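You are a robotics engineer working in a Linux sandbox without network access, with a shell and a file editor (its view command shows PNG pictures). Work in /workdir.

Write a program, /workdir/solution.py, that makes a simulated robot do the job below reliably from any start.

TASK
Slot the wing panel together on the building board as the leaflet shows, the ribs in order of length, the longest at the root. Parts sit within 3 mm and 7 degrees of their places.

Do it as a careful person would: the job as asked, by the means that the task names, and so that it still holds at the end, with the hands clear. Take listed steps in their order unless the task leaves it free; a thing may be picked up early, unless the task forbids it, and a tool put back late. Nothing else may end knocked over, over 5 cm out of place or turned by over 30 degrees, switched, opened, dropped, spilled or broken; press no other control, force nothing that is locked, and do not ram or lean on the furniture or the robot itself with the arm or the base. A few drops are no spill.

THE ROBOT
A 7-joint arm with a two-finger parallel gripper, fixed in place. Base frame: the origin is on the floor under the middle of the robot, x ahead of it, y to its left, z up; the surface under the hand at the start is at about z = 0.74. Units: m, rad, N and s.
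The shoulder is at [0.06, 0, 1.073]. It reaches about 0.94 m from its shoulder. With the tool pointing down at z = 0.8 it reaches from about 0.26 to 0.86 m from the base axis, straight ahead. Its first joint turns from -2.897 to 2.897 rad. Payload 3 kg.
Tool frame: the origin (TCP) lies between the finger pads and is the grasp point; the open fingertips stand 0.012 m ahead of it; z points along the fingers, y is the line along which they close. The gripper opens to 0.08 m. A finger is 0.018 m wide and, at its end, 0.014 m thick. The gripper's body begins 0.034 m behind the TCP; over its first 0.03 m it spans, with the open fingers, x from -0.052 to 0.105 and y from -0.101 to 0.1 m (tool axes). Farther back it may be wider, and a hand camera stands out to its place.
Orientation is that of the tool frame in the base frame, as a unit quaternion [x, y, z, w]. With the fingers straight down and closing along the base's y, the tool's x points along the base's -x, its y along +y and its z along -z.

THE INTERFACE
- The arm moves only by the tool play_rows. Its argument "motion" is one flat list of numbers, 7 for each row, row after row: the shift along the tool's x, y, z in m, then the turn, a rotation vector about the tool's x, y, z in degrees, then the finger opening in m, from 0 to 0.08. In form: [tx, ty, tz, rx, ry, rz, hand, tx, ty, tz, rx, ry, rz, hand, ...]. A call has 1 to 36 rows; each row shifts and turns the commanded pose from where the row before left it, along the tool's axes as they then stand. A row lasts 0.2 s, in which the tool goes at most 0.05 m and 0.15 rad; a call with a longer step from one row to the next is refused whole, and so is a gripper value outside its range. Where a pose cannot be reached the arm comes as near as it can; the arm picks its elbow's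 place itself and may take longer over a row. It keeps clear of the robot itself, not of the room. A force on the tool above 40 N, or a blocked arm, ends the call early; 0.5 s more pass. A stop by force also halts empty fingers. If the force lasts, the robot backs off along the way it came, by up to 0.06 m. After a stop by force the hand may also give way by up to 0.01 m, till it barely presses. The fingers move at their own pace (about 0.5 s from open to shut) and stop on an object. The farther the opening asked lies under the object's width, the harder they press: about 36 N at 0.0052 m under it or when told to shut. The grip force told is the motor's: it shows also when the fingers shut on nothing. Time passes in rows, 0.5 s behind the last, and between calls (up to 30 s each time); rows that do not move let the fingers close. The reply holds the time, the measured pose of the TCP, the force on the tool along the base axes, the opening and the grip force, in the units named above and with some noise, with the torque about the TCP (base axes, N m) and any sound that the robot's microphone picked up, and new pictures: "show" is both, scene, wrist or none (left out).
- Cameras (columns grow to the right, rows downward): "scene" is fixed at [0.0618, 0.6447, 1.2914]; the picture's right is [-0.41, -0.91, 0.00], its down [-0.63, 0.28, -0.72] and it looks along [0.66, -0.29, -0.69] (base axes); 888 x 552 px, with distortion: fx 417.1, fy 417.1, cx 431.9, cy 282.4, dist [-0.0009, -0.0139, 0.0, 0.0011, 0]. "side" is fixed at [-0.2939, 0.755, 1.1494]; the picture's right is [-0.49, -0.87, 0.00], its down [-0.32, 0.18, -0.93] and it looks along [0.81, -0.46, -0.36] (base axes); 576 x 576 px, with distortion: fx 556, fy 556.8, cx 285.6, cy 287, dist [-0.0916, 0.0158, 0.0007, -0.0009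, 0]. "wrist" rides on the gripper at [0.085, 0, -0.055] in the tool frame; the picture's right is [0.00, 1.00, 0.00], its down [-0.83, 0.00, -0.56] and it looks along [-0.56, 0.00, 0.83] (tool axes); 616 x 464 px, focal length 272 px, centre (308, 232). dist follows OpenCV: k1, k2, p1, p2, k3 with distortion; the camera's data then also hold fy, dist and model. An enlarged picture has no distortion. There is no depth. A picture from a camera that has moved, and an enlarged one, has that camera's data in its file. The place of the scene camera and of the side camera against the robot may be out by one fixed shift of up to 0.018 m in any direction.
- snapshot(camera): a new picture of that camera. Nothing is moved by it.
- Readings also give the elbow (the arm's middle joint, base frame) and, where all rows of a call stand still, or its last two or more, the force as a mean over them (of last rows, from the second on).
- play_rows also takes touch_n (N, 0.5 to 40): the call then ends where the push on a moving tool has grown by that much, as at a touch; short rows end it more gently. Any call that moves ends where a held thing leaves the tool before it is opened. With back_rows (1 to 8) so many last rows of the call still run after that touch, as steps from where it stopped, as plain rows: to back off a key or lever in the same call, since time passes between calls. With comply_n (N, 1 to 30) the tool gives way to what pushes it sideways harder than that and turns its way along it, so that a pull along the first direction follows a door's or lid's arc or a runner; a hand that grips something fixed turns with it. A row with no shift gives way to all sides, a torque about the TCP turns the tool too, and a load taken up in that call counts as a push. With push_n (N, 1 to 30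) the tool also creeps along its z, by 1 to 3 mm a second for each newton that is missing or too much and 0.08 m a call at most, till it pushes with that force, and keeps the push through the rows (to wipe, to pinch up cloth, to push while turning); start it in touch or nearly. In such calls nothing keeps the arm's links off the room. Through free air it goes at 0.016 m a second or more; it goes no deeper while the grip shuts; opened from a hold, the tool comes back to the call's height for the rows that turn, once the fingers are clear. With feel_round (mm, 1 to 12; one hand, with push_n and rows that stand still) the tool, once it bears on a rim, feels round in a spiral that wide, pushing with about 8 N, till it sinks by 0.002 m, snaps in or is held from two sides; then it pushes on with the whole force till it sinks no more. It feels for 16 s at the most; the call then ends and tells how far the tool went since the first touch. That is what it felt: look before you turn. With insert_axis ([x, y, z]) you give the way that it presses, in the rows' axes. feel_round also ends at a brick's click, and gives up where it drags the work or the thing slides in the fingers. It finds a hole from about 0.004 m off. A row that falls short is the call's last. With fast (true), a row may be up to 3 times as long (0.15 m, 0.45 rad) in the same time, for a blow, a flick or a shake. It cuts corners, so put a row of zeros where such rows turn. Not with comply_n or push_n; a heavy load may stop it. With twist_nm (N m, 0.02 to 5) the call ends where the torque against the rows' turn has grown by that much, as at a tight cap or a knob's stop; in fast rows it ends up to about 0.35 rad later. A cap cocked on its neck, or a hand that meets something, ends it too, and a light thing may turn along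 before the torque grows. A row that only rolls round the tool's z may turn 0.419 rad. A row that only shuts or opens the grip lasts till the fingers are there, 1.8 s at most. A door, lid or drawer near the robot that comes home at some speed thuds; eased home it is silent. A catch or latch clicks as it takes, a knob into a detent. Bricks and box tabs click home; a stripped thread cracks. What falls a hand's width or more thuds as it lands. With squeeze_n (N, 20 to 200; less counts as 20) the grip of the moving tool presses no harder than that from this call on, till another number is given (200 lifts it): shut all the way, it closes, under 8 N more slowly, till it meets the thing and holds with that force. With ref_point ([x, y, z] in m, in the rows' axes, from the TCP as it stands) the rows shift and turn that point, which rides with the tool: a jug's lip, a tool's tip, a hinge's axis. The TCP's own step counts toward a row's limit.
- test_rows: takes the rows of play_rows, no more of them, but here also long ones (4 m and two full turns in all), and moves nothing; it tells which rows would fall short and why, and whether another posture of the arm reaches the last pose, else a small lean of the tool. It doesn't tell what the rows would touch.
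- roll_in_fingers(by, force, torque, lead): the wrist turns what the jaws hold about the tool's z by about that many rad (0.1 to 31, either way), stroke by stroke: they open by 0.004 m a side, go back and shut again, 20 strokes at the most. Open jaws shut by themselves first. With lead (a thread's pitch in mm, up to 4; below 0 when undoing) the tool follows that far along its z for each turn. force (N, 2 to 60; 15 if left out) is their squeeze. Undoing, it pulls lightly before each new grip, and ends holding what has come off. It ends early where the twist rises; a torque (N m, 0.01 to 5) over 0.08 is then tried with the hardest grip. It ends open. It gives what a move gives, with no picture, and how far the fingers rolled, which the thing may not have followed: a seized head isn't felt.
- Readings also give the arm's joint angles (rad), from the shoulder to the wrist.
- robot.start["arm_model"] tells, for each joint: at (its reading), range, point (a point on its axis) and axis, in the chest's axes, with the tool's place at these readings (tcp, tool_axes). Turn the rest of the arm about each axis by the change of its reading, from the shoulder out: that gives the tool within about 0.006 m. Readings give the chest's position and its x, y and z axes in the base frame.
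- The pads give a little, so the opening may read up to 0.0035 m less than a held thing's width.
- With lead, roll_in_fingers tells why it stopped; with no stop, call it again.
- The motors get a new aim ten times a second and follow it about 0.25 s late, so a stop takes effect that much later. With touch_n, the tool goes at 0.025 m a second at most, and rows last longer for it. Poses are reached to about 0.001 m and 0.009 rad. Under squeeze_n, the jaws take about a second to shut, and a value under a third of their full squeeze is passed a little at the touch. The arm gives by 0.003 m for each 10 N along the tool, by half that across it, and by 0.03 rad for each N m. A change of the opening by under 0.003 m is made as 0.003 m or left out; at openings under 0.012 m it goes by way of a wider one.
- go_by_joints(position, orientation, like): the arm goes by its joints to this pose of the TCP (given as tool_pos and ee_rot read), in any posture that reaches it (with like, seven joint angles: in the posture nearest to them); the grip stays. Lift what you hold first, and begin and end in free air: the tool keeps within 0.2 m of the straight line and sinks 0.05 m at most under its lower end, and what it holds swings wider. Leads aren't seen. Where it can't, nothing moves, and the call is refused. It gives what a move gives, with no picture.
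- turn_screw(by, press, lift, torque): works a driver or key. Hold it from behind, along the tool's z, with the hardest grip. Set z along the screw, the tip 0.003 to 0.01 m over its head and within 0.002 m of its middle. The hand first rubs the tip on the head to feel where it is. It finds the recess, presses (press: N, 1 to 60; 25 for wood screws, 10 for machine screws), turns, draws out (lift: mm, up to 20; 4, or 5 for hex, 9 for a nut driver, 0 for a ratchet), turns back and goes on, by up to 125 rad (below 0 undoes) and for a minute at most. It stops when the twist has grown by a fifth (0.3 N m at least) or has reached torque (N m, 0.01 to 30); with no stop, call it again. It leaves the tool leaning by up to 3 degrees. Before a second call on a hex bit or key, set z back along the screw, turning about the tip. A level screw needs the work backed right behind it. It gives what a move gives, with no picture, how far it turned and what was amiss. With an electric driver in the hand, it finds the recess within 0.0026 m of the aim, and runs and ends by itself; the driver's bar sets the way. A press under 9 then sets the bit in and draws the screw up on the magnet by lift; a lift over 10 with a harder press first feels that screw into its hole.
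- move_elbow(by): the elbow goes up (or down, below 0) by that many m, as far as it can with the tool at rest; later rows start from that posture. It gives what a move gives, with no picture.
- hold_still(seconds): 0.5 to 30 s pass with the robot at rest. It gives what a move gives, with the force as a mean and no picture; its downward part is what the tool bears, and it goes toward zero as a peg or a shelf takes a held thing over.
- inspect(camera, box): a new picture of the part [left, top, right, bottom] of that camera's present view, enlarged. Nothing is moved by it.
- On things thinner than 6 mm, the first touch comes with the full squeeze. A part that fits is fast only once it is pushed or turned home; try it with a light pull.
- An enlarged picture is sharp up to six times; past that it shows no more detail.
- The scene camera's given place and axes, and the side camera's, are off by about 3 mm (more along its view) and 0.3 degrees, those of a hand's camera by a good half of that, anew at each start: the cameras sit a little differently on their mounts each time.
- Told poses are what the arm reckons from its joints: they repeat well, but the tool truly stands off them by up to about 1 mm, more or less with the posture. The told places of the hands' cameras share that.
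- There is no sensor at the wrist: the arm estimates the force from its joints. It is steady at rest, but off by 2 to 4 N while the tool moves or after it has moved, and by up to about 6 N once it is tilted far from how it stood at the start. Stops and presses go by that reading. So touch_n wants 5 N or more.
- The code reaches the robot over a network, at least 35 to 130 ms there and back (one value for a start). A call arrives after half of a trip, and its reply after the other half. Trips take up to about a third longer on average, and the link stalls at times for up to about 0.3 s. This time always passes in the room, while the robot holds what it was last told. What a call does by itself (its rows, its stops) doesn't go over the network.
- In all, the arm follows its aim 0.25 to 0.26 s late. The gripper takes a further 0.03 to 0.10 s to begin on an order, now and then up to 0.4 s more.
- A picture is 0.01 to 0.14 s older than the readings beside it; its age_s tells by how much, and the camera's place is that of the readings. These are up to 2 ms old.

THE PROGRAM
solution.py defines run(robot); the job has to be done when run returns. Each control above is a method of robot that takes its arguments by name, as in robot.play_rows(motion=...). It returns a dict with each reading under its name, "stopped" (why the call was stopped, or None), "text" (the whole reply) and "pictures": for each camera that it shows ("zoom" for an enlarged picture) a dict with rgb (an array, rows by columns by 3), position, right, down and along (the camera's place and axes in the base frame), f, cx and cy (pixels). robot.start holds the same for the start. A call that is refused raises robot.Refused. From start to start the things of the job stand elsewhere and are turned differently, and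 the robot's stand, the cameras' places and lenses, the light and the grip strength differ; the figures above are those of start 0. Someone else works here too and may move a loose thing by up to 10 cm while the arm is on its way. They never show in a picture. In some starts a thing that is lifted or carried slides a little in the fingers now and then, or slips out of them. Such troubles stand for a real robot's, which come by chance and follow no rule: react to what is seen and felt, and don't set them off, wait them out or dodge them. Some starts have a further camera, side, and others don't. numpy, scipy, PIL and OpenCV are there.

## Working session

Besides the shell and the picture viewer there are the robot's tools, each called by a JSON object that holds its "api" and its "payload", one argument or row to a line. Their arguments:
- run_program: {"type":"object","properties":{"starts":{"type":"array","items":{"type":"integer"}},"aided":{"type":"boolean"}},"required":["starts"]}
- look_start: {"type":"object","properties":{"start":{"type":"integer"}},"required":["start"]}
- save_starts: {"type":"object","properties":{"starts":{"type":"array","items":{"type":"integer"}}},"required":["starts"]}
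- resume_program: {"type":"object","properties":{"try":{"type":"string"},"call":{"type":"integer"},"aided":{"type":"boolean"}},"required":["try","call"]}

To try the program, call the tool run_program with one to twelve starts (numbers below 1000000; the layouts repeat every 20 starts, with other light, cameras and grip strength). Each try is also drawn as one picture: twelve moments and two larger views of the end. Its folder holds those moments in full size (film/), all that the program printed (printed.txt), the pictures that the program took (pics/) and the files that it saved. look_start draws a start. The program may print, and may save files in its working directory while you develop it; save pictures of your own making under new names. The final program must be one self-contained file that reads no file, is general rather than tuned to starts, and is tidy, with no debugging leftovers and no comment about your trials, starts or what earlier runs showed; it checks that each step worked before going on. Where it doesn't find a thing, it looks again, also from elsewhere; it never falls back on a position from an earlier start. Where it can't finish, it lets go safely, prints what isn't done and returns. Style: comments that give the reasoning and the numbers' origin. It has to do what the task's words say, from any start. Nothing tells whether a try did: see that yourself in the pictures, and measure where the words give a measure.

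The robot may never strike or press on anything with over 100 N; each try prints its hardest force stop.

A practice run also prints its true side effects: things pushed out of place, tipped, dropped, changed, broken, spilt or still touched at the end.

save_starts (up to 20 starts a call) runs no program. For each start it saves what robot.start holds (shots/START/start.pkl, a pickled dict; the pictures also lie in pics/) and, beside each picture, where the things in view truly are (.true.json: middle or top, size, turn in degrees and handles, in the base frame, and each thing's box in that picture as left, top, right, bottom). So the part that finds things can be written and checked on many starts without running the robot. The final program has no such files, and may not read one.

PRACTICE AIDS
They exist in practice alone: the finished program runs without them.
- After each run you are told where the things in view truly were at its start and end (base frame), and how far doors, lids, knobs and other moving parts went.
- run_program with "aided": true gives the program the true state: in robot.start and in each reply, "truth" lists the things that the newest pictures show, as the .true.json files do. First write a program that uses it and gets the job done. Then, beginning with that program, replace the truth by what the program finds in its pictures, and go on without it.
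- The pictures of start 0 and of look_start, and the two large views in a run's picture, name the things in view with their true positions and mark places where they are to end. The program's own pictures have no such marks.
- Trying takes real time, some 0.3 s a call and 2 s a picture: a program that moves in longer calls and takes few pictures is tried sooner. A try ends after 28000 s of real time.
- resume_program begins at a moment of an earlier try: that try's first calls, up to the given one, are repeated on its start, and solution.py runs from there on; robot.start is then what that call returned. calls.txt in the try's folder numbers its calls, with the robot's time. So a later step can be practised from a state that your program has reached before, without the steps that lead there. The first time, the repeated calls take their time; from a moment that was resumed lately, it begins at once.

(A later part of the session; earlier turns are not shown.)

```bash
cd /workdir && sed -n 1,420p solution.py
```

```text
"""Slots a model wing panel together on its building board.

The steps are the leaflet's: trailing edge, brown spar, pale spar, the seven ribs from the root (longest) to the tip,
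the two servos, leading edge, carbon spar.

The slots leave less than a millimetre of play, which is finer than the cameras' stated errors. So the plan printed
on the board first serves as a calibration target for the hand camera, and from then on everything is seen and moved
in the board's frame. Each part is found by fitting a model of its edges and colours to two enlarged pictures. It is
gripped, lowered into its place till it bears, let go and measured again. A part that is not in its place by then,
having slipped or been moved, is looked for and taken up again, and turned upright first if it has fallen over.

Lengths are in mm, angles in degrees, forces in N. The board frame has its origin on the board's top, in the middle
of the brown spar's place; x runs from the root to the tip, y towards the trailing edge, z up. The sizes and colours
of the parts, the board and the racks were measured on the kit; those of the hand are from the robot's description.
"""
from itertools import product

import cv2
import numpy as np
from numpy.linalg import inv, norm
from scipy.optimize import least_squares
from scipy.spatial.transform import Rotation


# ---------------------------------------------------------------------------------------------------------- Geometry

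def pose(place=(0, 0, 0), yaw=0.0, pitch=0.0, roll=0.0):
    """A 4 x 4 pose from a place and angles about z, y and x."""
    matrix = np.eye(4)
    matrix[:3, :3] = Rotation.from_euler('ZYX', [yaw, pitch, roll], degrees=True).as_matrix()
    matrix[:3, 3] = place
    return matrix


def angles(matrix):
    """Yaw, pitch and roll of a pose."""
    return np.degrees([np.arctan2(matrix[1, 0], matrix[0, 0]), np.arctan2(-matrix[2, 0], np.hypot(*matrix[:2, 0])),
                       np.arctan2(matrix[2, 1], matrix[2, 2])])


def nudge(step):
    """A 4 x 4 pose from a shift and a rotation vector (rad)."""
    matrix = np.eye(4)
    matrix[:3, :3] = Rotation.from_rotvec(step[3:6]).as_matrix()
    matrix[:3, 3] = step[:3]
    return matrix


def shifted(matrix, by):
    matrix = matrix.copy()
    matrix[:3, 3] += by
    return matrix


def raised(matrix, by):
    return shifted(matrix, (0, 0, by))


def apply(matrix, points):
    return np.asarray(points, float) @ matrix[:3, :3].T + matrix[:3, 3]


def alike(one, other):
    """Whether two poses agree within about 4 mm and 6 degrees."""
    return bool((np.abs(one - other) < (0.1, 0.1, 0.1, 4)).all())


def unit(vectors):
    return vectors / np.maximum(norm(vectors, axis=-1, keepdims=True), 1e-9)


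def direction(angle):
    return np.array([np.cos(np.radians(angle)), np.sin(np.radians(angle)), 0.0])


def bearing(vector):
    return np.degrees(np.arctan2(vector[1], vector[0]))


def lattice(xs, ys, zs):
    return np.stack(np.meshgrid(xs, ys, zs, indexing='ij'), -1).reshape(-1, 3).astype(float)


def spaced(low, high, step):
    """Evenly spread values from low to high, at most step apart."""
    return np.linspace(low, high, max(2, int(np.ceil((high - low) / step)) + 1))


class Box:
    """A box with a pose: an obstacle, or a region to look at."""

    def __init__(self, x0, x1, y0, y1, z0, z1, at=None):
        self.limits = (x0, x1, y0, y1, z0, z1)
        self.low, self.high = np.array([x0, y0, z0], float), np.array([x1, y1, z1], float)
        self.at = np.eye(4) if at is None else at

    def placed(self, at):
        return Box(*self.limits, at @ self.at)

    def corners(self):
        return apply(self.at, lattice(*zip(self.low, self.high)))

    def skin(self, step):
        """Points on the faces, at most step apart."""
        points = lattice(*(spaced(a, b, step) for a, b in zip(self.low, self.high)))
        return apply(self.at, points[((points == self.low) | (points == self.high)).any(1)])

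    def distance(self, points):
        """Signed distance of each point, negative inside."""
        local = (points - self.at[:3, 3]) @ self.at[:3, :3]
        out = np.maximum(self.low - local, local - self.high)
        return norm(np.maximum(out, 0), axis=-1) + np.minimum(out.max(-1), 0)

    def hides(self, eye, points):
        """Whether the line of sight from the eye to each point passes through the box."""
        start = (eye - self.at[:3, 3]) @ self.at[:3, :3]
        rays = (points - eye) @ self.at[:3, :3] + 1e-9
        a, b = (self.low - start) / rays, (self.high - start) / rays
        return np.maximum(np.minimum(a, b).max(-1), 0) < np.minimum(np.maximum(a, b).min(-1), 1)


def clearance(points, boxes):
    return min((box.distance(points).min() for box in boxes), default=np.inf)


TABLE = -10.0         # the table's height in the board frame: the board is 10 thick
BOARD_HEIGHT = 750.0  # first guess of the board's top above the floor: the table is said to be about 740 high
BOARD = Box(-190, 190, -59.5, 139.5, TABLE, 0)
TIP = 12.0            # how far the fingertips stand ahead of the TCP
FINGER = 14.8         # a finger's thickness: 14 at its very end, a little more along the pad


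def finger_boxes(opening):
    """The two fingers in the tool frame: the 18 wide pad section, then two steps for the flaring stem."""
    steps = ((9, FINGER, -7, TIP), (10, 22, -18, -7), (10, 33, -34, -18))
    return [Box(-half, half, opening / 2, opening / 2 + thick, back, front, pose(yaw=side))
            for side in (0, 180) for half, thick, back, front in steps]


# ------------------------------------------------------------------------------------------- Pictures and calibration

TOE = 14.0  # added to pixel values before taking logarithms, so that grain in the dark makes no edges or colours


class View:
    """One picture with its camera; self.at is the camera's pose in the board frame."""

    def __init__(self, picture, tool_place=None):
        self.rgb = picture['rgb']
        self.focal = picture['f']
        self.centre = np.array([picture['cx'], picture['cy']]) - 0.5  # array indices count pixel middles
        self.told = pose(1000 * np.array(picture['position']))
        axes = np.column_stack([picture['right'], picture['down'], picture['along']])
        self.told[:3, :3] = Rotation.from_matrix(axes).as_matrix()
        self.tool_place = tool_place
        self.at = self.told
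        self.blockers = []
        self.colours = self.tensor = self.grain = None

    def prepare(self, white, tool, opening):
        """Works out colours and edges, and notes what blocks the view.

        Colours are the logarithms of red/green, blue/green and green, taken against the board's white. That removes
        the camera's cast and exposure, and shade then changes little but the third value."""
        logs = np.log(np.float32((self.rgb + TOE) / white))
        logs = np.where(self.rgb > 250, logs.max(2, keepdims=True), logs)  # a clipped channel is at least this bright
        red, green, blue = cv2.split(cv2.GaussianBlur(logs, (0, 0), 0.8))
        self.colours = cv2.merge([red - green, blue - green, green])
        soft = cv2.GaussianBlur(logs, (0, 0), 0.9)
        right, down = (cv2.Scharr(soft, -1, *order, scale=1 / 32) for order in ((1, 0), (0, 1)))
        self.tensor = np.dstack([(right * right).sum(2), (right * down).sum(2), (down * down).sum(2)])
        # Most pixels show no edge, so the median slope is this camera's noise.
        self.grain = 0.012 + 1.5 * np.sqrt(np.median(self.tensor[::4, ::4, 0] + self.tensor[::4, ::4, 2]))
        # The board is sunk a little here, or it would hide the points that lie on it.
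        self.blockers = [BOARD.placed(pose((0, 0, -1.5))), *(box.placed(tool) for box in finger_boxes(opening))]

    def edge_strength(self, tensor, normal):
        """How much more the colour changes along this picture direction than across it, in grains."""
        u, v = normal[..., 0], normal[..., 1]
        along = tensor[..., 0] * u * u + 2 * tensor[..., 1] * u * v + tensor[..., 2] * v * v
        return np.sqrt(np.maximum(3 * along - 2 * (tensor[..., 0] + tensor[..., 2]), 0)) / self.grain

    def sees(self, points):
        clear = self.inside(self.project(points))
        for box in self.blockers:
            clear &= ~box.hides(self.place, points)
        return clear

    @property
    def place(self):
        return self.at[:3, 3]

    def project(self, points):
        local = (points - self.place) @ self.at[:3, :3]
        return local[..., :2] / np.maximum(local[..., 2:], 1) * self.focal + self.centre

    def back(self, pixels, height):
        """Where the rays of these pixels meet a level plane."""
        rays = np.c_[(pixels - self.centre) / self.focal, np.ones(len(pixels))] @ self.at[:3, :3].T
        return self.place + rays * ((height - self.place[2]) / rays[:, 2:])

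    def inside(self, pixels, border=2):
        return ((pixels >= border) & (pixels < np.array(self.rgb.shape[1::-1]) - 1 - border)).all(-1)


def sample(image, pixels):
    pixels = pixels.astype(np.float32)
    return cv2.remap(image, pixels[..., 0], pixels[..., 1], cv2.INTER_LINEAR)


# Points on the plan's printed lines, clear of their crossings, as (the axis that the line fixes, x, y): first the
# seven rib lines, then three lines along the span.
RIB_LINES = (-148.6, -99.0, -49.4, 0.2, 49.8, 99.1, 148.8)
PLAN = np.array([(0, x, y) for k, x in enumerate(RIB_LINES) for y in range(-34, 104 - 7 * k, 4)
                 if min(abs(y), abs(y - 36)) > 5]
                + [(1, x, y) for y in (0.6, 35.9, -40.4) for x in range(-110, 110, 5)
                   if abs((x + 25) % 50 - 25) > 6])
MAT_COLOUR = (0.367, 0.523, 0.455)  # the cutting mat's red, green and blue as shares of the board's white


def printed_lines(view, reach):
    """The rows of PLAN whose line shows within reach of where it is expected, and its pixels there."""
    points = np.c_[PLAN[:, 1:], np.zeros(len(PLAN))]
    across = np.eye(3)[PLAN[:, 0].astype(int)]
    offsets = np.linspace(-reach, reach, 41)
    pixels = view.project(points[:, None] + offsets[:, None] * across[:, None])
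    red = sample(view.rgb[..., 0].astype(np.float32), pixels)  # the ink is blue, so darkest in the red channel
    left, right = red[:, :3].mean(1), red[:, -3:].mean(1)
    ink = 1 - red / np.maximum(np.linspace(left, right, 41).T, 1)
    # Unlike a shadow's edge or a letter, a line has equally bright paper on both sides and is thin.
    good = view.inside(pixels).all(1) & (np.abs(left - right) < 0.05 * (left + right)) & (ink.max(1) > 0.15)
    ink = np.maximum(ink - 0.3 * ink.max(1, keepdims=True), 0)
    ink /= np.maximum(ink.sum(1, keepdims=True), 1e-9)
    middle = ink @ offsets
    good &= np.sqrt((ink * (offsets - middle[:, None]) ** 2).sum(1)) < 1.2
    return PLAN[good], view.project(points + middle[:, None] * across)[good]


def line_errors(view, lines, pixels):
    """How far beside its line each pixel's ray meets the board."""
    rows, axis = np.arange(len(lines)), lines[:, 0].astype(int)
    return view.back(pixels, 0)[rows, axis] - lines[rows, 1 + axis]


def white_level(views):
    """The colour that the board's paper has in these pictures; where that is clipped, the mat stands in for it."""
    def colour(points):
        seen = [sample(view.rgb, view.project(points[None]))[0, view.sees(points)] for view in views]
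        return np.median(np.vstack(seen), axis=0)

    board = colour(lattice((-125, -75, -25, 25, 75, 125), (-25, 18, 75), [0]))  # bare paper between the lines
    mat = colour(lattice(np.arange(-180, 181, 15), (-80, 165, 180, 195), [TABLE]))
    return board + TOE if board.max() < 245 else (mat + TOE) / MAT_COLOUR


class Mount:
    """How the hand camera really sits on the tool, and with that the true pose of each of its pictures."""

    def __init__(self, on_tool):
        self.on_tool = on_tool
        self.correction = np.eye(4)  # of the camera on its mount
        self.lean = np.eye(3)        # of the tool against what the arm reckons
        self.white = np.full(3, 200.0)

    def camera(self, view):
        matrix = np.eye(4)
        matrix[:3, :3] = self.lean @ view.told[:3, :3]
        matrix[:3, 3] = view.tool_place - matrix[:3, :3] @ inv(self.on_tool)[:3, 3]
        return matrix @ self.correction

    def calibrate(self, views, board):
        """Fits the mount and the board's pose to the printed lines; returns that pose and the number of line
        points that it explains within 0.5 mm."""
        # How far each unknown may be out (mm, rad): the mount by the stated 3 mm and 0.3 degrees, the lean by about
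        # 1 mm over the arm's length, the board's x, y, z and yaw freely, each picture by the readings' unsteadiness.
        spread = np.r_[[3] * 3, [0.005] * 3, [0.0015] * 3, 100, 100, 20, 1,
                       np.tile([0.2] * 3 + [0.0005] * 3, len(views))]

        def place(x):
            self.correction, self.lean = nudge(x[:6]), Rotation.from_rotvec(x[6:9]).as_matrix()
            moved = board @ pose(x[9:12], np.degrees(x[12]))
            for view, own in zip(views, x[13:].reshape(-1, 6)):
                view.at = inv(moved) @ self.camera(view) @ nudge(own)
            return moved

        def errors(x):
            place(x)
            return np.concatenate([line_errors(view, *lines) for view, lines in zip(views, found)])

        x = np.zeros(len(spread))
        for reach in (8, 5, 3):
            place(x)
            found = [printed_lines(view, reach) for view in views]
            x = least_squares(lambda x: np.r_[errors(x) / 0.5, x / spread], x, loss='soft_l1',
                              x_scale=np.minimum(spread, 1), max_nfev=15).x
        good = np.sum(np.abs(errors(x)) < 0.5)
        self.white = white_level(views)
        return place(x), good


def from_above(view, image, xs, ys, height):
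    """An image of the view laid onto a level plane, with x down its rows and y along them."""
    return sample(np.float32(image), view.project(lattice(xs, ys, [height])).reshape(len(xs), len(ys), 2))


def paper(view):
    """Where the picture is white: even the weakest channel has two thirds of what it has at its brightest."""
    weakest = cv2.blur(view.rgb.min(2), (3, 3))
    return weakest > 0.68 * np.percentile(weakest, 98)


def rough_board(views, shoulder):
    """The pose in the base frame of the best white rectangle of the board's size with green mat round it."""
    xs, ys = np.arange(-500, 1100, 4), np.arange(-1100, 1100, 4)  # 4 mm cells over the arm's reach
    white = sum(from_above(view, paper(view), xs, ys, BOARD_HEIGHT) for view in views)
    green = sum(from_above(view, view.rgb[..., 1] > 1.15 * view.rgb[..., 0], xs, ys, BOARD_HEIGHT) for view in views)
    middle, half = (BOARD.low + BOARD.high) / 2, (BOARD.high - BOARD.low) / 2
    around = np.arange(-240, 241, 4)
    best, board = -1, None
    for yaw in range(0, 180, 2):
        outside = (np.abs(apply(pose(yaw=-yaw), lattice(around, around, [0]))) - half)[:, :2].max(1)
        outside = outside.reshape(len(around), -1)
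        inner, ring = np.float32(outside < 0), np.float32((outside > 0) & (outside < 20))
        scores = cv2.filter2D(white, -1, inner / inner.sum()) * cv2.filter2D(green, -1, ring / ring.sum())
        row, column = np.unravel_index(scores.argmax(), scores.shape)
        if scores.max() > best:
            best, board = scores.max(), pose((xs[row], ys[column], BOARD_HEIGHT), yaw)
    if apply(inv(board), shoulder)[1] > 0:  # the leading edge's side faces whoever builds
        board = board @ pose(yaw=180)
    return board @ pose((0, -middle[1], 0))


def leaflet_foot(view):
    """The middle and direction of the leaflet's lower edge as a pose, or None. That edge stands on the table,
    so it is the straight line where the white begins behind the board."""
    xs, ys = np.arange(-400, 400, 2.0), np.arange(170, 480, 1.0)
    # Eroding by 3 mm each way removes the mat's thin grid lines; the 3 mm are given back below.
    white = cv2.erode(from_above(view, paper(view), xs, ys, TABLE), np.ones((1, 7))) > 0.5
    feet = np.c_[xs, ys[white.argmax(1)] - 3][white.any(1)]
    best = feet[:0]
    for slope in np.arange(-0.4, 0.4, 0.01):
        heights = feet[:, 1] - slope * feet[:, 0]
        near = np.abs(heights - heights[:, None]) < 3
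        if len(feet) and near.sum(1).max() > len(best):
            best = feet[near[near.sum(1).argmax()]]
    if len(best) < 100:  # less than half of the leaflet's 420 mm
        return None
    slope, height = np.polyfit(*best.T, 1)
    middle = np.percentile(best[:, 0], (2, 98)).mean()
    return pose((middle, height + slope * middle, TABLE), np.degrees(np.arctan(slope)))


# ------------------------------------------------------------------------------------ Shapes, and finding them in views

# Each material's colour (see View.prepare) in shade and in full light, and the scatter of its two ratios.
TONES = {
    'cream': ((0.06, -0.19, -1.0), (0.04, -0.115, 0.05), (0.035, 0.045)),
    'brown': ((0.25, -0.29, -1.7), (0.23, -0.12, -0.6), (0.06, 0.07)),
    'red': ((0.6, -0.15, -1.75), (0.67, -0.1, -0.7), (0.1, 0.05)),
    'black': ((0.02, -0.06, -1.8), (-0.01, 0.08, -0.9), (0.07, 0.07)),
    'ply': ((0.18, -0.3, -1.4), (0.095, -0.19, -0.1), (0.045, 0.055)),
    'burnt': ((0.23, -0.17, -1.35), (0.24, -0.17, -0.9), (0.035, 0.04)),
    'navy': ((-0.2, 0.17, -1.85), (-0.05, 0.15, -0.5), (0.11, 0.09)),
    'white': ((0.02, -0.02, -0.4), (0.0, 0.025, 0.15), (0.035, 0.04))}


def likeness(colours, tone):
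    """From 0 to 1: how near each colour is to this material in some light."""
    shaded, lit, spread = map(np.float32, TONES[tone])
    light = np.clip((colours[..., 2:] - shaded[2]) / (lit[2] - shaded[2]), 0, 1)
    return np.exp(-0.5 * (((colours - shaded - light * (lit - shaded)) / np.float32([*spread, 0.25])) ** 2).sum(-1))


class Shape:
    """A part as points on its edges and coloured spots on its faces. Its x runs along it, y across its thickness,
    z up. The solids are boxes by which it can hide itself; a label is a region whose colour is left out."""

    def __init__(self, *plates, solids=(), label=None):
        edges, spots = [], []
        for plate in plates:
            self.add_plate(edges, spots, *plate)
        spots = [spot for spot in spots if label is None or label.distance(np.array(spot[0])) > 0]
        self.points, self.tangents, self.normals, self.convex, self.weights = map(np.array, zip(*edges))
        self.spots, self.spot_normals, self.spot_tones, self.narrow = map(np.array, zip(*spots))
        self.solids = solids
        low, high = self.points.min(0), self.points.max(0)
        self.box = Box(low[0], high[0], low[1], high[1], low[2], high[2])
        self.middle = (low + high) / 2
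        self.radius = norm(high - low) / 2
        self.step = min(np.degrees(2 / self.radius), 10)  # for searches: the turn that moves its ends by 2 mm
        # Only the few crosswise edges fix a strip along its length, so they get a quarter of the weight at least.
        crosswise = np.abs(self.tangents[:, 0]) < 0.7
        crosswise_share = self.weights @ crosswise / self.weights.sum()
        self.telling = self.weights * np.where(crosswise, max(1, 0.25 / crosswise_share), 1)
        self.spot_weights = np.array([1 / np.sum(self.spot_tones == tone) for tone in self.spot_tones])

    @staticmethod
    def add_plate(edges, spots, loops, thickness, face, rim, step):
        """Samples, about step apart, a plate cut to an outline (x, z; anticlockwise) with holes (clockwise).
        face and rim name the tones of its two flat sides and of its cut edge."""
        across = np.array([0.0, 1, 0])
        for loop in loops:
            corners = np.insert(np.array(loop, float), 1, 0, axis=1)
            runs = np.roll(corners, -1, 0) - corners
            outward = np.cross(across, unit(runs))
            for corner, run, normal, before in zip(corners, runs, outward, np.roll(outward, 1, 0)):
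                count = int(np.ceil(norm(run) / (step if norm(run) > 20 else min(step, 4))))
                for point in corner + np.outer((np.arange(count) + 0.5) / count, run):
                    weight = min(norm(run) / count, 4)
                    edges += [(point + side * thickness / 2, unit(run), (normal, side), True, weight)
                              for side in (across, -across)]
                    if norm(run) > 2.5 and loop is loops[0]:
                        spots.append((point, normal, rim, thickness < 6))
                if normal @ before < 0.87 and loop is loops[0]:  # a corner of over 30 degrees shows as an edge too
                    count = max(2, int(thickness / 2.5))
                    edges += [(corner + y * across, across, (normal, before), run @ before < 0, thickness / count)
                              for y in ((np.arange(count) + 0.5) / count - 0.5) * 0.7 * thickness]
        outlines = [np.array(loop, np.float32) for loop in loops]
        (x0, z0), (x1, z1) = outlines[0].min(0), outlines[0].max(0)
        for x, _, z in lattice(spaced(x0 + 2, x1 - 2, 2 * step), [0], spaced(z0, z1, 7)[:-1] + min(3, (z1 - z0) / 2)):
```

```bash
cd /workdir && sed -n 420,860p solution.py
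```

```text
        for x, _, z in lattice(spaced(x0 + 2, x1 - 2, 2 * step), [0], spaced(z0, z1, 7)[:-1] + min(3, (z1 - z0) / 2)):
            depths = [cv2.pointPolygonTest(outline, (x, z), True) for outline in outlines]
            if min([depths[0]] + [-depth for depth in depths[1:]]) > 1.8:  # beyond the blur of any edge
                spots += [((x, side[1] * thickness / 2, z), side, face, False) for side in (across, -across)]

    def unhidden(self, points, view, at, anywhere):
        """Which points nothing hides (with anywhere: nothing but the shape itself), and their ways to the eye."""
        eye = apply(inv(at), view.place)
        clear = np.ones(len(points), bool) if anywhere else view.sees(apply(at, points))
        for solid in self.solids:
            clear &= ~solid.hides(eye, points)
        return clear, unit(eye - points)

    def shown_edges(self, view, at, anywhere=False):
        """An outer edge shows if either of its faces does, an inner one if both do."""
        clear, to_eye = self.unhidden(self.points, view, at, anywhere)
        facing = (self.normals * to_eye[:, None]).sum(2) > 0.03
        return clear & np.where(self.convex, facing.any(1), facing.all(1))

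    def shown_spots(self, view, at, anywhere=False):
        """Spots whose colour can be read: not seen at a graze, nor on a narrow rim that is turned from the light."""
        clear, to_eye = self.unhidden(self.spots, view, at, anywhere)
        in_shade = self.narrow & (self.spot_normals @ at[2, :3] < 0.5)
        return clear & ~in_shade & ((self.spot_normals * to_eye).sum(1) > 0.3)


def rectangle(x0, x1, z0, z1):
    return [(x0, z0), (x1, z0), (x1, z1), (x0, z1)]


def strip_shape(width, height, tone):
    """A plain bar; like the spars, it is 330 long."""
    return Shape(([rectangle(-165, 165, 0, height)], width, tone, tone, 8))


def spar_shape(height, floor, tone):
    """A 3 thick comb with chamfered notches: every 50 mm one down to floor for a rib, and two wide ones for the
    servos."""
    outline = [(-165, 0), (165, 0), (165, height)]
    notches = [(x, 1.85, floor) for x in range(-150, 151, 50)] + [(-75, 7.15, 11), (75, 7.15, 11)]
    for x, half, low in sorted(notches, reverse=True):
        side = [(half + 1.3, height), (half, height - 2), (half, low)]
        outline += [(x + dx, z) for dx, z in side] + [(x - dx, z) for dx, z in side[::-1]]
    return Shape(([outline + [(-165, height)]], 3, tone, tone, 8))


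def rib_height(x, tail):
    """A rib's back falls from 27 over the brown spar to 8 at its tail."""
    return 27 - 19 * (x / tail) ** 1.7


def rib_shape(tail):
    """A 3 thick rib, with x = 0 at the brown spar. The outline runs along the underside with its two spar notches,
    forward over the back, through the carbon spar's notch, down the nose and out along the leading edge's ledge."""
    outline = [(-41.7, 0)]
    for x, depth in ((0, 9.2), (36, 7.2)):
        outline += [(x - 3, 0), (x - 1.85, 1.8), (x - 1.85, depth), (x + 1.85, depth), (x + 1.85, 1.8), (x + 3, 0)]
    outline += [(tail, 0)] + [(x, rib_height(x, tail)) for x in spaced(4.5, tail, 9)[::-1]]
    outline += [(3.35, 25.4), (3.35, 21.2), (-3.35, 21.2), (-3.35, 25.4), (-4.5, 26.8), (-12, 25.6), (-17, 24.2),
                (-22, 22.3), (-27, 19.6), (-30, 17.2), (-31.7, 14), (-31.7, 4), (-41.7, 4)]
    holes = [(-17, 12.1, 5.4), (18, 13.2, 7.5)]  # x, z and radius
    holes += [(x, rib_height(x, tail) / 2 - 0.15, 0.27 * rib_height(x, tail)) for x in (51, 68, 85) if x < tail - 10]
    turns = np.radians(np.arange(0, -360, -30))  # twelve-sided, and 3 % wider so that the sides touch the circle
    rings = [np.c_[x + r * 1.03 * np.cos(turns), z + r * 1.03 * np.sin(turns)] for x, z, r in holes]
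    return Shape(([outline, *rings], 3, 'ply', 'burnt', 4))


def servo_shape():
    """A 28 x 13 x 24 case with a mounting tab at each end, and the white horn that points along its x."""
    half = [(14, 0), (14, 10), (21, 10), (21, 12), (14, 12), (14, 24)]
    return Shape(([half + [(-x, z) for x, z in half[::-1]]], 13, 'navy', 'navy', 2.5),
                 ([rectangle(-2, 16, 27.8, 29.6)], 5, 'white', 'white', 2.5),
                 solids=[Box(-13.7, 13.7, -6.2, 6.2, 0.3, 23.7), Box(-20.7, 20.7, -6.2, 6.2, 10.3, 11.7),
                         Box(-1.8, 15.8, -2.3, 2.3, 28, 29.4)],
                 label=Box(-12.5, 12.5, -7, 7, 13, 23.5))


def edge_offsets(view, shape, at, reach):
    """Which edge points show, and for each of those: the way across the edge, how far off the nearest edge in the
    picture is (up to twice the reach), and how clear that edge is (0 to 1)."""
    shown = shape.shown_edges(view, at)
    points, tangents = apply(at, shape.points[shown]), shape.tangents[shown] @ at[:3, :3].T
    across = unit(np.cross(tangents, points - view.place))
    if not len(points):
        return shown, across, np.zeros(0), np.zeros(0)
    offsets = np.linspace(-2 * reach, 2 * reach, 25)
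    normals = unit(view.project(points + tangents) - view.project(points))[:, None, ::-1] * (1, -1)
    tensor = sample(view.tensor, view.project(points[:, None] + offsets[:, None] * across[:, None]))
    strength = view.edge_strength(tensor, normals)
    # A parabola through three samples places each peak between them.
    before, middle, after = strength[:, :-2], strength[:, 1:-1], strength[:, 2:]
    bend = np.maximum(2 * middle - before - after, 1e-6)
    peaks = offsets[1:-1] + (offsets[1] - offsets[0]) / 2 * (after - before) / bend
    clarity = np.where((middle > before) & (middle >= after), middle ** 2 / (middle ** 2 + 1), 0)
    best = np.arange(len(points)), np.argmax(clarity * np.exp(-0.5 * (peaks / reach) ** 2), axis=1)
    return shown, across, np.where(clarity[best] > 0, peaks[best], 0), clarity[best]


def refine(shape, views, at, spread):
    """Moves the shape onto the edges in the pictures, by least squares. spread tells how far it may be from the
    given pose: along its x, y and z and about them."""
    stiffness = 1 / np.r_[spread[:3], np.radians(spread[3:])] ** 2
    centre = pose(shape.middle)
    moved = np.zeros(6)
    for reach in (1.5, 1.2, 1.0, 0.8, 0.6, 0.5, 0.4):  # from a search's cell down to about a pixel
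        normal, pull = np.diag(stiffness), -stiffness * moved
        for view in views:
            shown, across, offsets, clarity = edge_offsets(view, shape, at, reach)
            weights = shape.weights[shown] * clarity ** 2 * np.exp(-0.5 * (offsets / reach) ** 2) / (0.1 + reach ** 2)
            across = across @ at[:3, :3]
            slopes = np.c_[across, np.cross(shape.points[shown] - shape.middle, across)]
            normal += slopes.T @ (weights[:, None] * slopes)
            pull += slopes.T @ (weights * offsets)
        step = np.linalg.solve(normal, pull)
        moved += step
        at = at @ centre @ nudge(step) @ inv(centre)
    return at


def agreement(shape, views, at, least=0.7):
    """How well edges and colours in the pictures bear out this pose: two shares from 0 to 1. The least share of
    the edges is due even if fewer are in view, so that a pose gains nothing by lying outside the picture."""
    edges, tones = np.array([0, 1e-9]), {}
    for view in views:
        shown, _, offsets, clarity = edge_offsets(view, shape, at, 0.5)
        weights = shape.telling[shown]
        due = max(weights.sum(), least * shape.telling @ shape.shown_edges(view, at, anywhere=True))
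        edges += weights @ (clarity * np.exp(-0.5 * (offsets / 0.45) ** 2)), due
        shown = shape.shown_spots(view, at)
        for tone in set(shape.spot_tones[shown]):
            spots = apply(at, shape.spots[shown & (shape.spot_tones == tone)])
            tones.setdefault(tone, []).extend(likeness(sample(view.colours, view.project(spots[None])), tone)[0])
    # A geometric mean, since each of the part's tones has to be there.
    colours = np.prod([np.mean(seen) ** (1 / len(tones)) for seen in tones.values()]) if tones else 0
    return edges[0] / edges[1], colours


def verdict(edges, colours):
    """One score, up to 1.5, from both shares: colour counts half, and without it the edges are something else's."""
    return (edges + colours / 2) * np.minimum(1, colours / 0.2)


class Sweep:
    """A view's edge and colour maps, laid onto level planes over an area. Moving a shape about in the area then
    only shifts the maps, so that all its places can be scored at once."""

    CELL = 1.5  # half a plate's thickness

    def __init__(self, view, area, half, margin):
        """The shape's middle may lie within half (x, y) of the area's pose; margin is the shape's radius."""
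        self.view, self.area = view, area
        self.half = np.ceil(np.array(half) / self.CELL).astype(int)
        self.margin = int(margin / self.CELL) + 2
        self.ranges = [self.CELL * np.arange(-n - self.margin, n + self.margin + 1) for n in self.half]
        self.blur = max(0.5, 0.6 * view.focal / norm(view.place - area[:3, 3]))  # 0.6 mm, to bridge the cells
        self.maps, self.planes, self.layers = {}, {}, {}

    def map(self, kind):
        """A map in per cent; kind is a tone, or the direction of an edge's normal in eighths of a half turn."""
        if kind not in self.maps:
            if kind in TONES:
                image = likeness(self.view.colours, kind)
            else:
                strength = self.view.edge_strength(self.view.tensor, np.float32(direction(22.5 * kind)))
                image = strength ** 2 / (strength ** 2 + 2)
            self.maps[kind] = np.uint8(100 * cv2.GaussianBlur(np.float32(image), (0, 0), self.blur))
        return self.maps[kind]

    def layer(self, level, kind):
        """That map on the plane so many cells above the board."""
        if level not in self.planes:
            points = apply(self.area, lattice(*self.ranges, [level * self.CELL]))
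            self.planes[level] = np.float32(self.view.project(points)).reshape(len(self.ranges[0]), -1, 2)
        if (level, kind) not in self.layers:
            self.layers[level, kind] = sample(self.map(kind), self.planes[level])
        return self.layers[level, kind]

    def rate(self, shape, at, total):
        """The verdict on 100 points of the shape's edges and 50 of its faces. total(points, kinds) adds up the
        maps of those kinds at those points."""
        def some(weights, count):
            return np.searchsorted(np.cumsum(weights), (np.arange(count) + 0.5) / count * weights.sum())

        edges = some(shape.shown_edges(self.view, at, anywhere=True) * shape.telling, 100)
        spots = some(shape.shown_spots(self.view, at, anywhere=True) * shape.spot_weights, 50)
        points = apply(at, shape.points[edges])
        runs = self.view.project(points + shape.tangents[edges] @ at[:3, :3].T) - self.view.project(points)
        kinds = np.rint((bearing(runs.T) + 90) / 22.5).astype(int) % 8
        tones, colours = set(shape.spot_tones[spots].tolist()), 1
        for tone in tones:
            points = shape.spots[spots][shape.spot_tones[spots] == tone]
            colours *= np.float32(total(points, [tone] * len(points))) / (100 * len(points))
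        return verdict(np.float32(total(shape.points[edges], kinds.tolist())) / 100 ** 2, colours ** (1 / len(tones)))

    def scores(self, shape, at):
        """The score of the shape at every shift of this pose over the area."""
        def total(points, kinds):
            rows, columns = 2 * self.half + 1
            sums = np.zeros((rows, columns), np.uint16)
            cells = np.rint(apply(inv(self.area) @ at, points) / self.CELL).astype(int) + (self.margin, self.margin, 0)
            for (row, column, level), kind in zip(cells.tolist(), kinds):
                sums += self.layer(level, kind)[row:row + rows, column:column + columns]
            return sums

        return self.rate(shape, at, total)

    def scores_of(self, shape, at, poses):
        """The scores of the shape at many poses near this one."""
        def total(points, kinds):
            pixels = self.view.project(points @ poses[:, :3, :3].transpose(0, 2, 1) + poses[:, None, :3, 3])
            return sum(sample(self.map(kind), pixels[:, [k == kind for k in kinds]]).sum(1) for kind in set(kinds))

        return self.rate(shape, at, total)

    def moved_to(self, seed, cell):
        """The seed, shifted from the area's middle to this cell of the scores."""
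        return shifted(seed, self.area[:3, :2] @ (self.CELL * (np.array(cell) - self.half)))


def search(shape, sweeps, seeds, count):
    """The best few poses for a shape in the sweeps' area. Each seed is an attitude and a height to try: a pose with
    the shape's middle over the area's middle."""
    best = which = 0
    for index, seed in enumerate(seeds):
        scores = sum(sweep.scores(shape, seed) for sweep in sweeps)
        which = np.where(scores > best, index, which)
        best = np.maximum(best, scores)
    peaks = np.argwhere(best == cv2.dilate(best, np.ones((7, 7))))
    peaks = peaks[np.argsort(-best[tuple(peaks.T)])[:count]]
    return [sweeps[0].moved_to(seeds[which[tuple(peak)]], peak) for peak in peaks]


def attitudes(shape, sweep, seeds, count):
    """The best few of the seeds, each at its best place, leaving out those that are much like a better one."""
    def differ(one, other):  # by some 25 degrees or 15 mm
        return np.abs(one - other)[:3, :3].max() > 0.4 or norm((one - other)[:2] @ np.r_[shape.middle, 1]) > 15

    ranked = []
    for seed in seeds:
        scores = sweep.scores(shape, seed)
        ranked.append((scores.max(), sweep.moved_to(seed, np.unravel_index(scores.argmax(), scores.shape))))
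    chosen = []
    for _, at in sorted(ranked, key=lambda entry: -entry[0]):
        if len(chosen) < count and all(differ(at, other) for other in chosen):
            chosen.append(at)
    return chosen


def in_depth(shape, sweeps, at, eye):
    """The best of the poses that look much like this one from the eye: nearer or farther by up to a rib's height,
    with the ends swung as far along the line of sight, and rolled."""
    middle = apply(at, shape.middle)
    ray = unit(middle - eye)
    depth, swing, roll = lattice(np.arange(-24, 25, 2), shape.step * np.arange(-14, 15, 1.4), np.arange(-20, 21, 10)).T
    turns = (Rotation.from_rotvec(np.outer(swing, unit(np.cross(ray, at[:3, 0]))), degrees=True)
             * Rotation.from_rotvec(np.outer(roll, at[:3, 0]), degrees=True))
    poses = np.tile(at, (len(depth), 1, 1))
    poses[:, :3, :3] = turns.as_matrix() @ at[:3, :3]
    poses[:, :3, 3] = middle + np.outer(depth, ray) - poses[:, :3, :3] @ shape.middle
    return poses[np.argmax(sum(sweep.scores_of(shape, at, poses) for sweep in sweeps))]


# ----------------------------------------------------------------------------------------------------------- The arm

DOWN = pose(pitch=180)
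# The gripper's body, the camera and the wrist behind them, as points in the tool frame.
HAND = np.vstack([Box(-52, 35, -101, 101, -110, -34).skin(15), Box(35, 110, -25, 25, -80, -34).skin(15),
                  Box(-60, 60, -60, 60, -300, -110).skin(40)])
FINGER_SKIN = np.vstack([box.skin(3.8) for box in finger_boxes(0)[:3]])


def tool_pose(place, heading, pitch=0.0, roll=0.0):
    """The tool with its fingers down and its camera looking towards the heading."""
    return pose(place, heading, pitch, roll) @ DOWN


def finger_points(opening):
    one = FINGER_SKIN + (0, opening / 2, 0)
    return np.vstack([one, one * (1, -1, 1)])


class Arm:
    """Moves the tool to poses given in the board frame."""

    def __init__(self, robot):
        self.robot = robot
        self.reply = robot.start
        self.opening = 80.0     # what the fingers are told
        self.board = np.eye(4)  # the board's pose in the base frame
        self.aim = self.told()  # the commanded pose in the base frame, from which rows count
        model = robot.start['arm_model']
        points = 1000 * np.array(model['point'])  # the second, fourth and sixth are shoulder, elbow and wrist
        self.shoulder_in_base = 1000 * np.array(robot.start['chest position']) + points[1]
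        self.span = norm(points[3] - points[1]) + norm(points[5] - points[3])
        to_wrist = points[5] - 1000 * np.array(model['tcp'])
        axis = np.array(model['axis'][6])
        self.wrist_back = abs(to_wrist @ axis)
        self.wrist_aside = norm(np.cross(to_wrist, axis))

    def told(self):
        """The tool's measured pose in the base frame."""
        matrix = pose(1000 * np.array(self.reply['tool_pos']))
        matrix[:3, :3] = Rotation.from_quat(self.reply['ee_rot']).as_matrix()
        return matrix

    @property
    def tool(self):
        return inv(self.board) @ self.told()

    @property
    def shoulder(self):
        return apply(inv(self.board), self.shoulder_in_base)

    @property
    def width(self):
        return 1000 * self.reply['grip_width']

    def numbers(self, tool):
        """Place, heading, pitch and roll, with the heading on the side that the last joint can reach."""
        heading, pitch, roll = angles(tool @ DOWN)
        middle = self.easy_heading(tool[:3, 3])
        return np.array([*tool[:3, 3], middle + (heading - middle + 180) % 360 - 180, pitch, roll])

    def easy_heading(self, place):
        """The heading with the last joint in the middle of its range; the hand is mounted 45 degrees round."""
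        return bearing(place - self.shoulder) + 45

    def twist(self, tool):
        return self.numbers(tool)[3] - self.easy_heading(tool[:3, 3])

    def stretch(self, tool):
        """The distance from the shoulder to the wrist at this pose, with the elbow on top."""
        axis = tool[:3, 2]
        out = tool[:3, 3] - self.wrist_back * axis - self.shoulder
        return norm(out - self.wrist_aside * unit(out - axis * (out @ axis)))

    def slack(self, tool):
        """How far the arm could still stretch at this pose."""
        return self.span - self.stretch(tool)

    def cramp(self, tool):
        """By how much this pose is too near. At a stretch of about 215 the elbow is folded to its stop; to come
        nearer it has to swing aside, and the arm soon meets the robot's body."""
        return max(0, 230 - self.stretch(tool))

    def reaches(self, tool, spare=10):
        """Not too far, well within the last joint's 164 degrees each way, and outside the reach's inner limit."""
        wrist = tool[:3, 3] - self.wrist_back * tool[:3, 2]
        return self.slack(tool) > spare and abs(self.twist(tool)) < 150 and norm((wrist - self.shoulder)[:2]) > 250

    def play(self, rows, **options):
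        """Plays the rows, 36 to a call; False if they were stopped."""
        for first in range(0, len(rows), 36):
            motion = [float(value) for row in rows[first:first + 36] for value in row]
            self.reply = self.robot.play_rows(motion=motion, **options)
            if self.reply['stopped']:
                return False
        return True

    def rest(self, count):
        return [[0] * 6 + [self.opening / 1000]] * count

    def path(self, goals, step):
        """Poses from the present aim through the goals, at most step and 7 degrees apart (a row may have 50 mm and
        8.6 degrees)."""
        poses, start = [], self.numbers(inv(self.board) @ self.aim)
        for goal in map(self.numbers, goals):
            count = int(max(norm(goal[:3] - start[:3]) / step, np.abs(goal[3:] - start[3:]).sum() / 7)) + 1
            poses += [tool_pose(n[:3], *n[3:]) for n in np.linspace(start, goal, count + 1)[1:]]
            start = goal
        return poses

    def go(self, *goals, step=40.0, still=0, **options):
        """Moves through the goals, by step in each row, then rests for still rows; False if it didn't get there."""
        rows, last = [], inv(self.board) @ self.aim
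        for tool in self.path(goals, step):
            move = inv(last) @ tool
            turn = Rotation.from_matrix(move[:3, :3]).as_rotvec(degrees=True)
            rows.append([*move[:3, 3] / 1000, *turn, self.opening / 1000])
            last = tool
        done = self.play(rows + self.rest(still), **options)
        self.aim = self.board @ last
        done = done and norm(self.tool[:3, 3] - last[:3, 3]) < 4
        self.trim(0.4 if done else 1.0)
        return done

    def trim(self, share):
        """Draws the reckoned aim towards the measured pose. The robot doesn't tell its commanded pose: after a stop
        that is about the measured one, and otherwise a share keeps drift out without copying the arm's lag."""
        error = inv(self.aim) @ self.told()
        self.aim = self.aim @ nudge(share * np.r_[error[:3, 3], Rotation.from_matrix(error[:3, :3]).as_rotvec()])

    def grip(self, opening):
        """Opens or shuts the fingers; a stop by force halts them, so it is then asked again."""
        self.opening = opening
        for _ in range(3):
            if self.play(self.rest(3)):
                return
            self.trim(1.0)

    def raise_elbow(self):
        """The elbow wanders sideways over many moves, which the third joint shows; up top it is clear of things."""
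        if abs(self.reply['joint angles'][2]) > 0.25:
            self.reply = self.robot.move_elbow(by=0.2)
            self.trim(1.0)


# --------------------------------------------------------------------------------------------------------- The parts

class Grip:
    """A way to hold a part, given as the fingertips' pose in the part's frame and the width between the pads.

    cost ranks the grips, the lowest first. by_edges marks one across a plate that lies flat. With skew, the fingers
    come down turned by that much and square the part up as they shut. floor_gap is the least room that the fingers
    need over the table or board; below 0, they may be aimed at it and stop there by touch."""

    def __init__(self, tips, width, cost, by_edges=False, skew=0, floor_gap=-1.5):
        self.at = tips @ pose((0, 0, -TIP))
        self.approach = pose(yaw=skew) @ self.at
        self.width, self.cost, self.by_edges, self.floor_gap = width, cost, by_edges, floor_gap


PITCHES = (0, -8, 8, -15, 15, -22, -30, -40)  # leans of the hand; a far place is only reached with a strong one


def tips_over(spot, heading, pitch):
    """The fingertips with their lowest corner, 9 from their middle, at the spot's height."""
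    return raised(tool_pose(spot, heading, pitch), 9 * abs(np.sin(np.radians(pitch))))


def face_grips(width, spots, heading=0):
    """Grips at these (x, fingertip height, cost), with the hand either way round and leaning along the pads."""
    return [Grip(tips_over((x, 0, z), heading + flip, pitch), width, cost + abs(pitch) / 8)
            for x, z, cost in spots for flip in (0, 180) for pitch in PITCHES]


def edge_grips(spots):
    """Grips on a 3 thick plate that lies on either face, at these (x, the plate's height there, cost)."""
    return [Grip(pose((x, 0, height / 2), roll=roll) @ tips_over((0, 0, -1.5), flip, pitch), height,
                 cost + abs(pitch) / 8, by_edges=True)
            for x, height, cost in spots for roll in (90, -90) for flip in (0, 180) for pitch in PITCHES[:5]]
```

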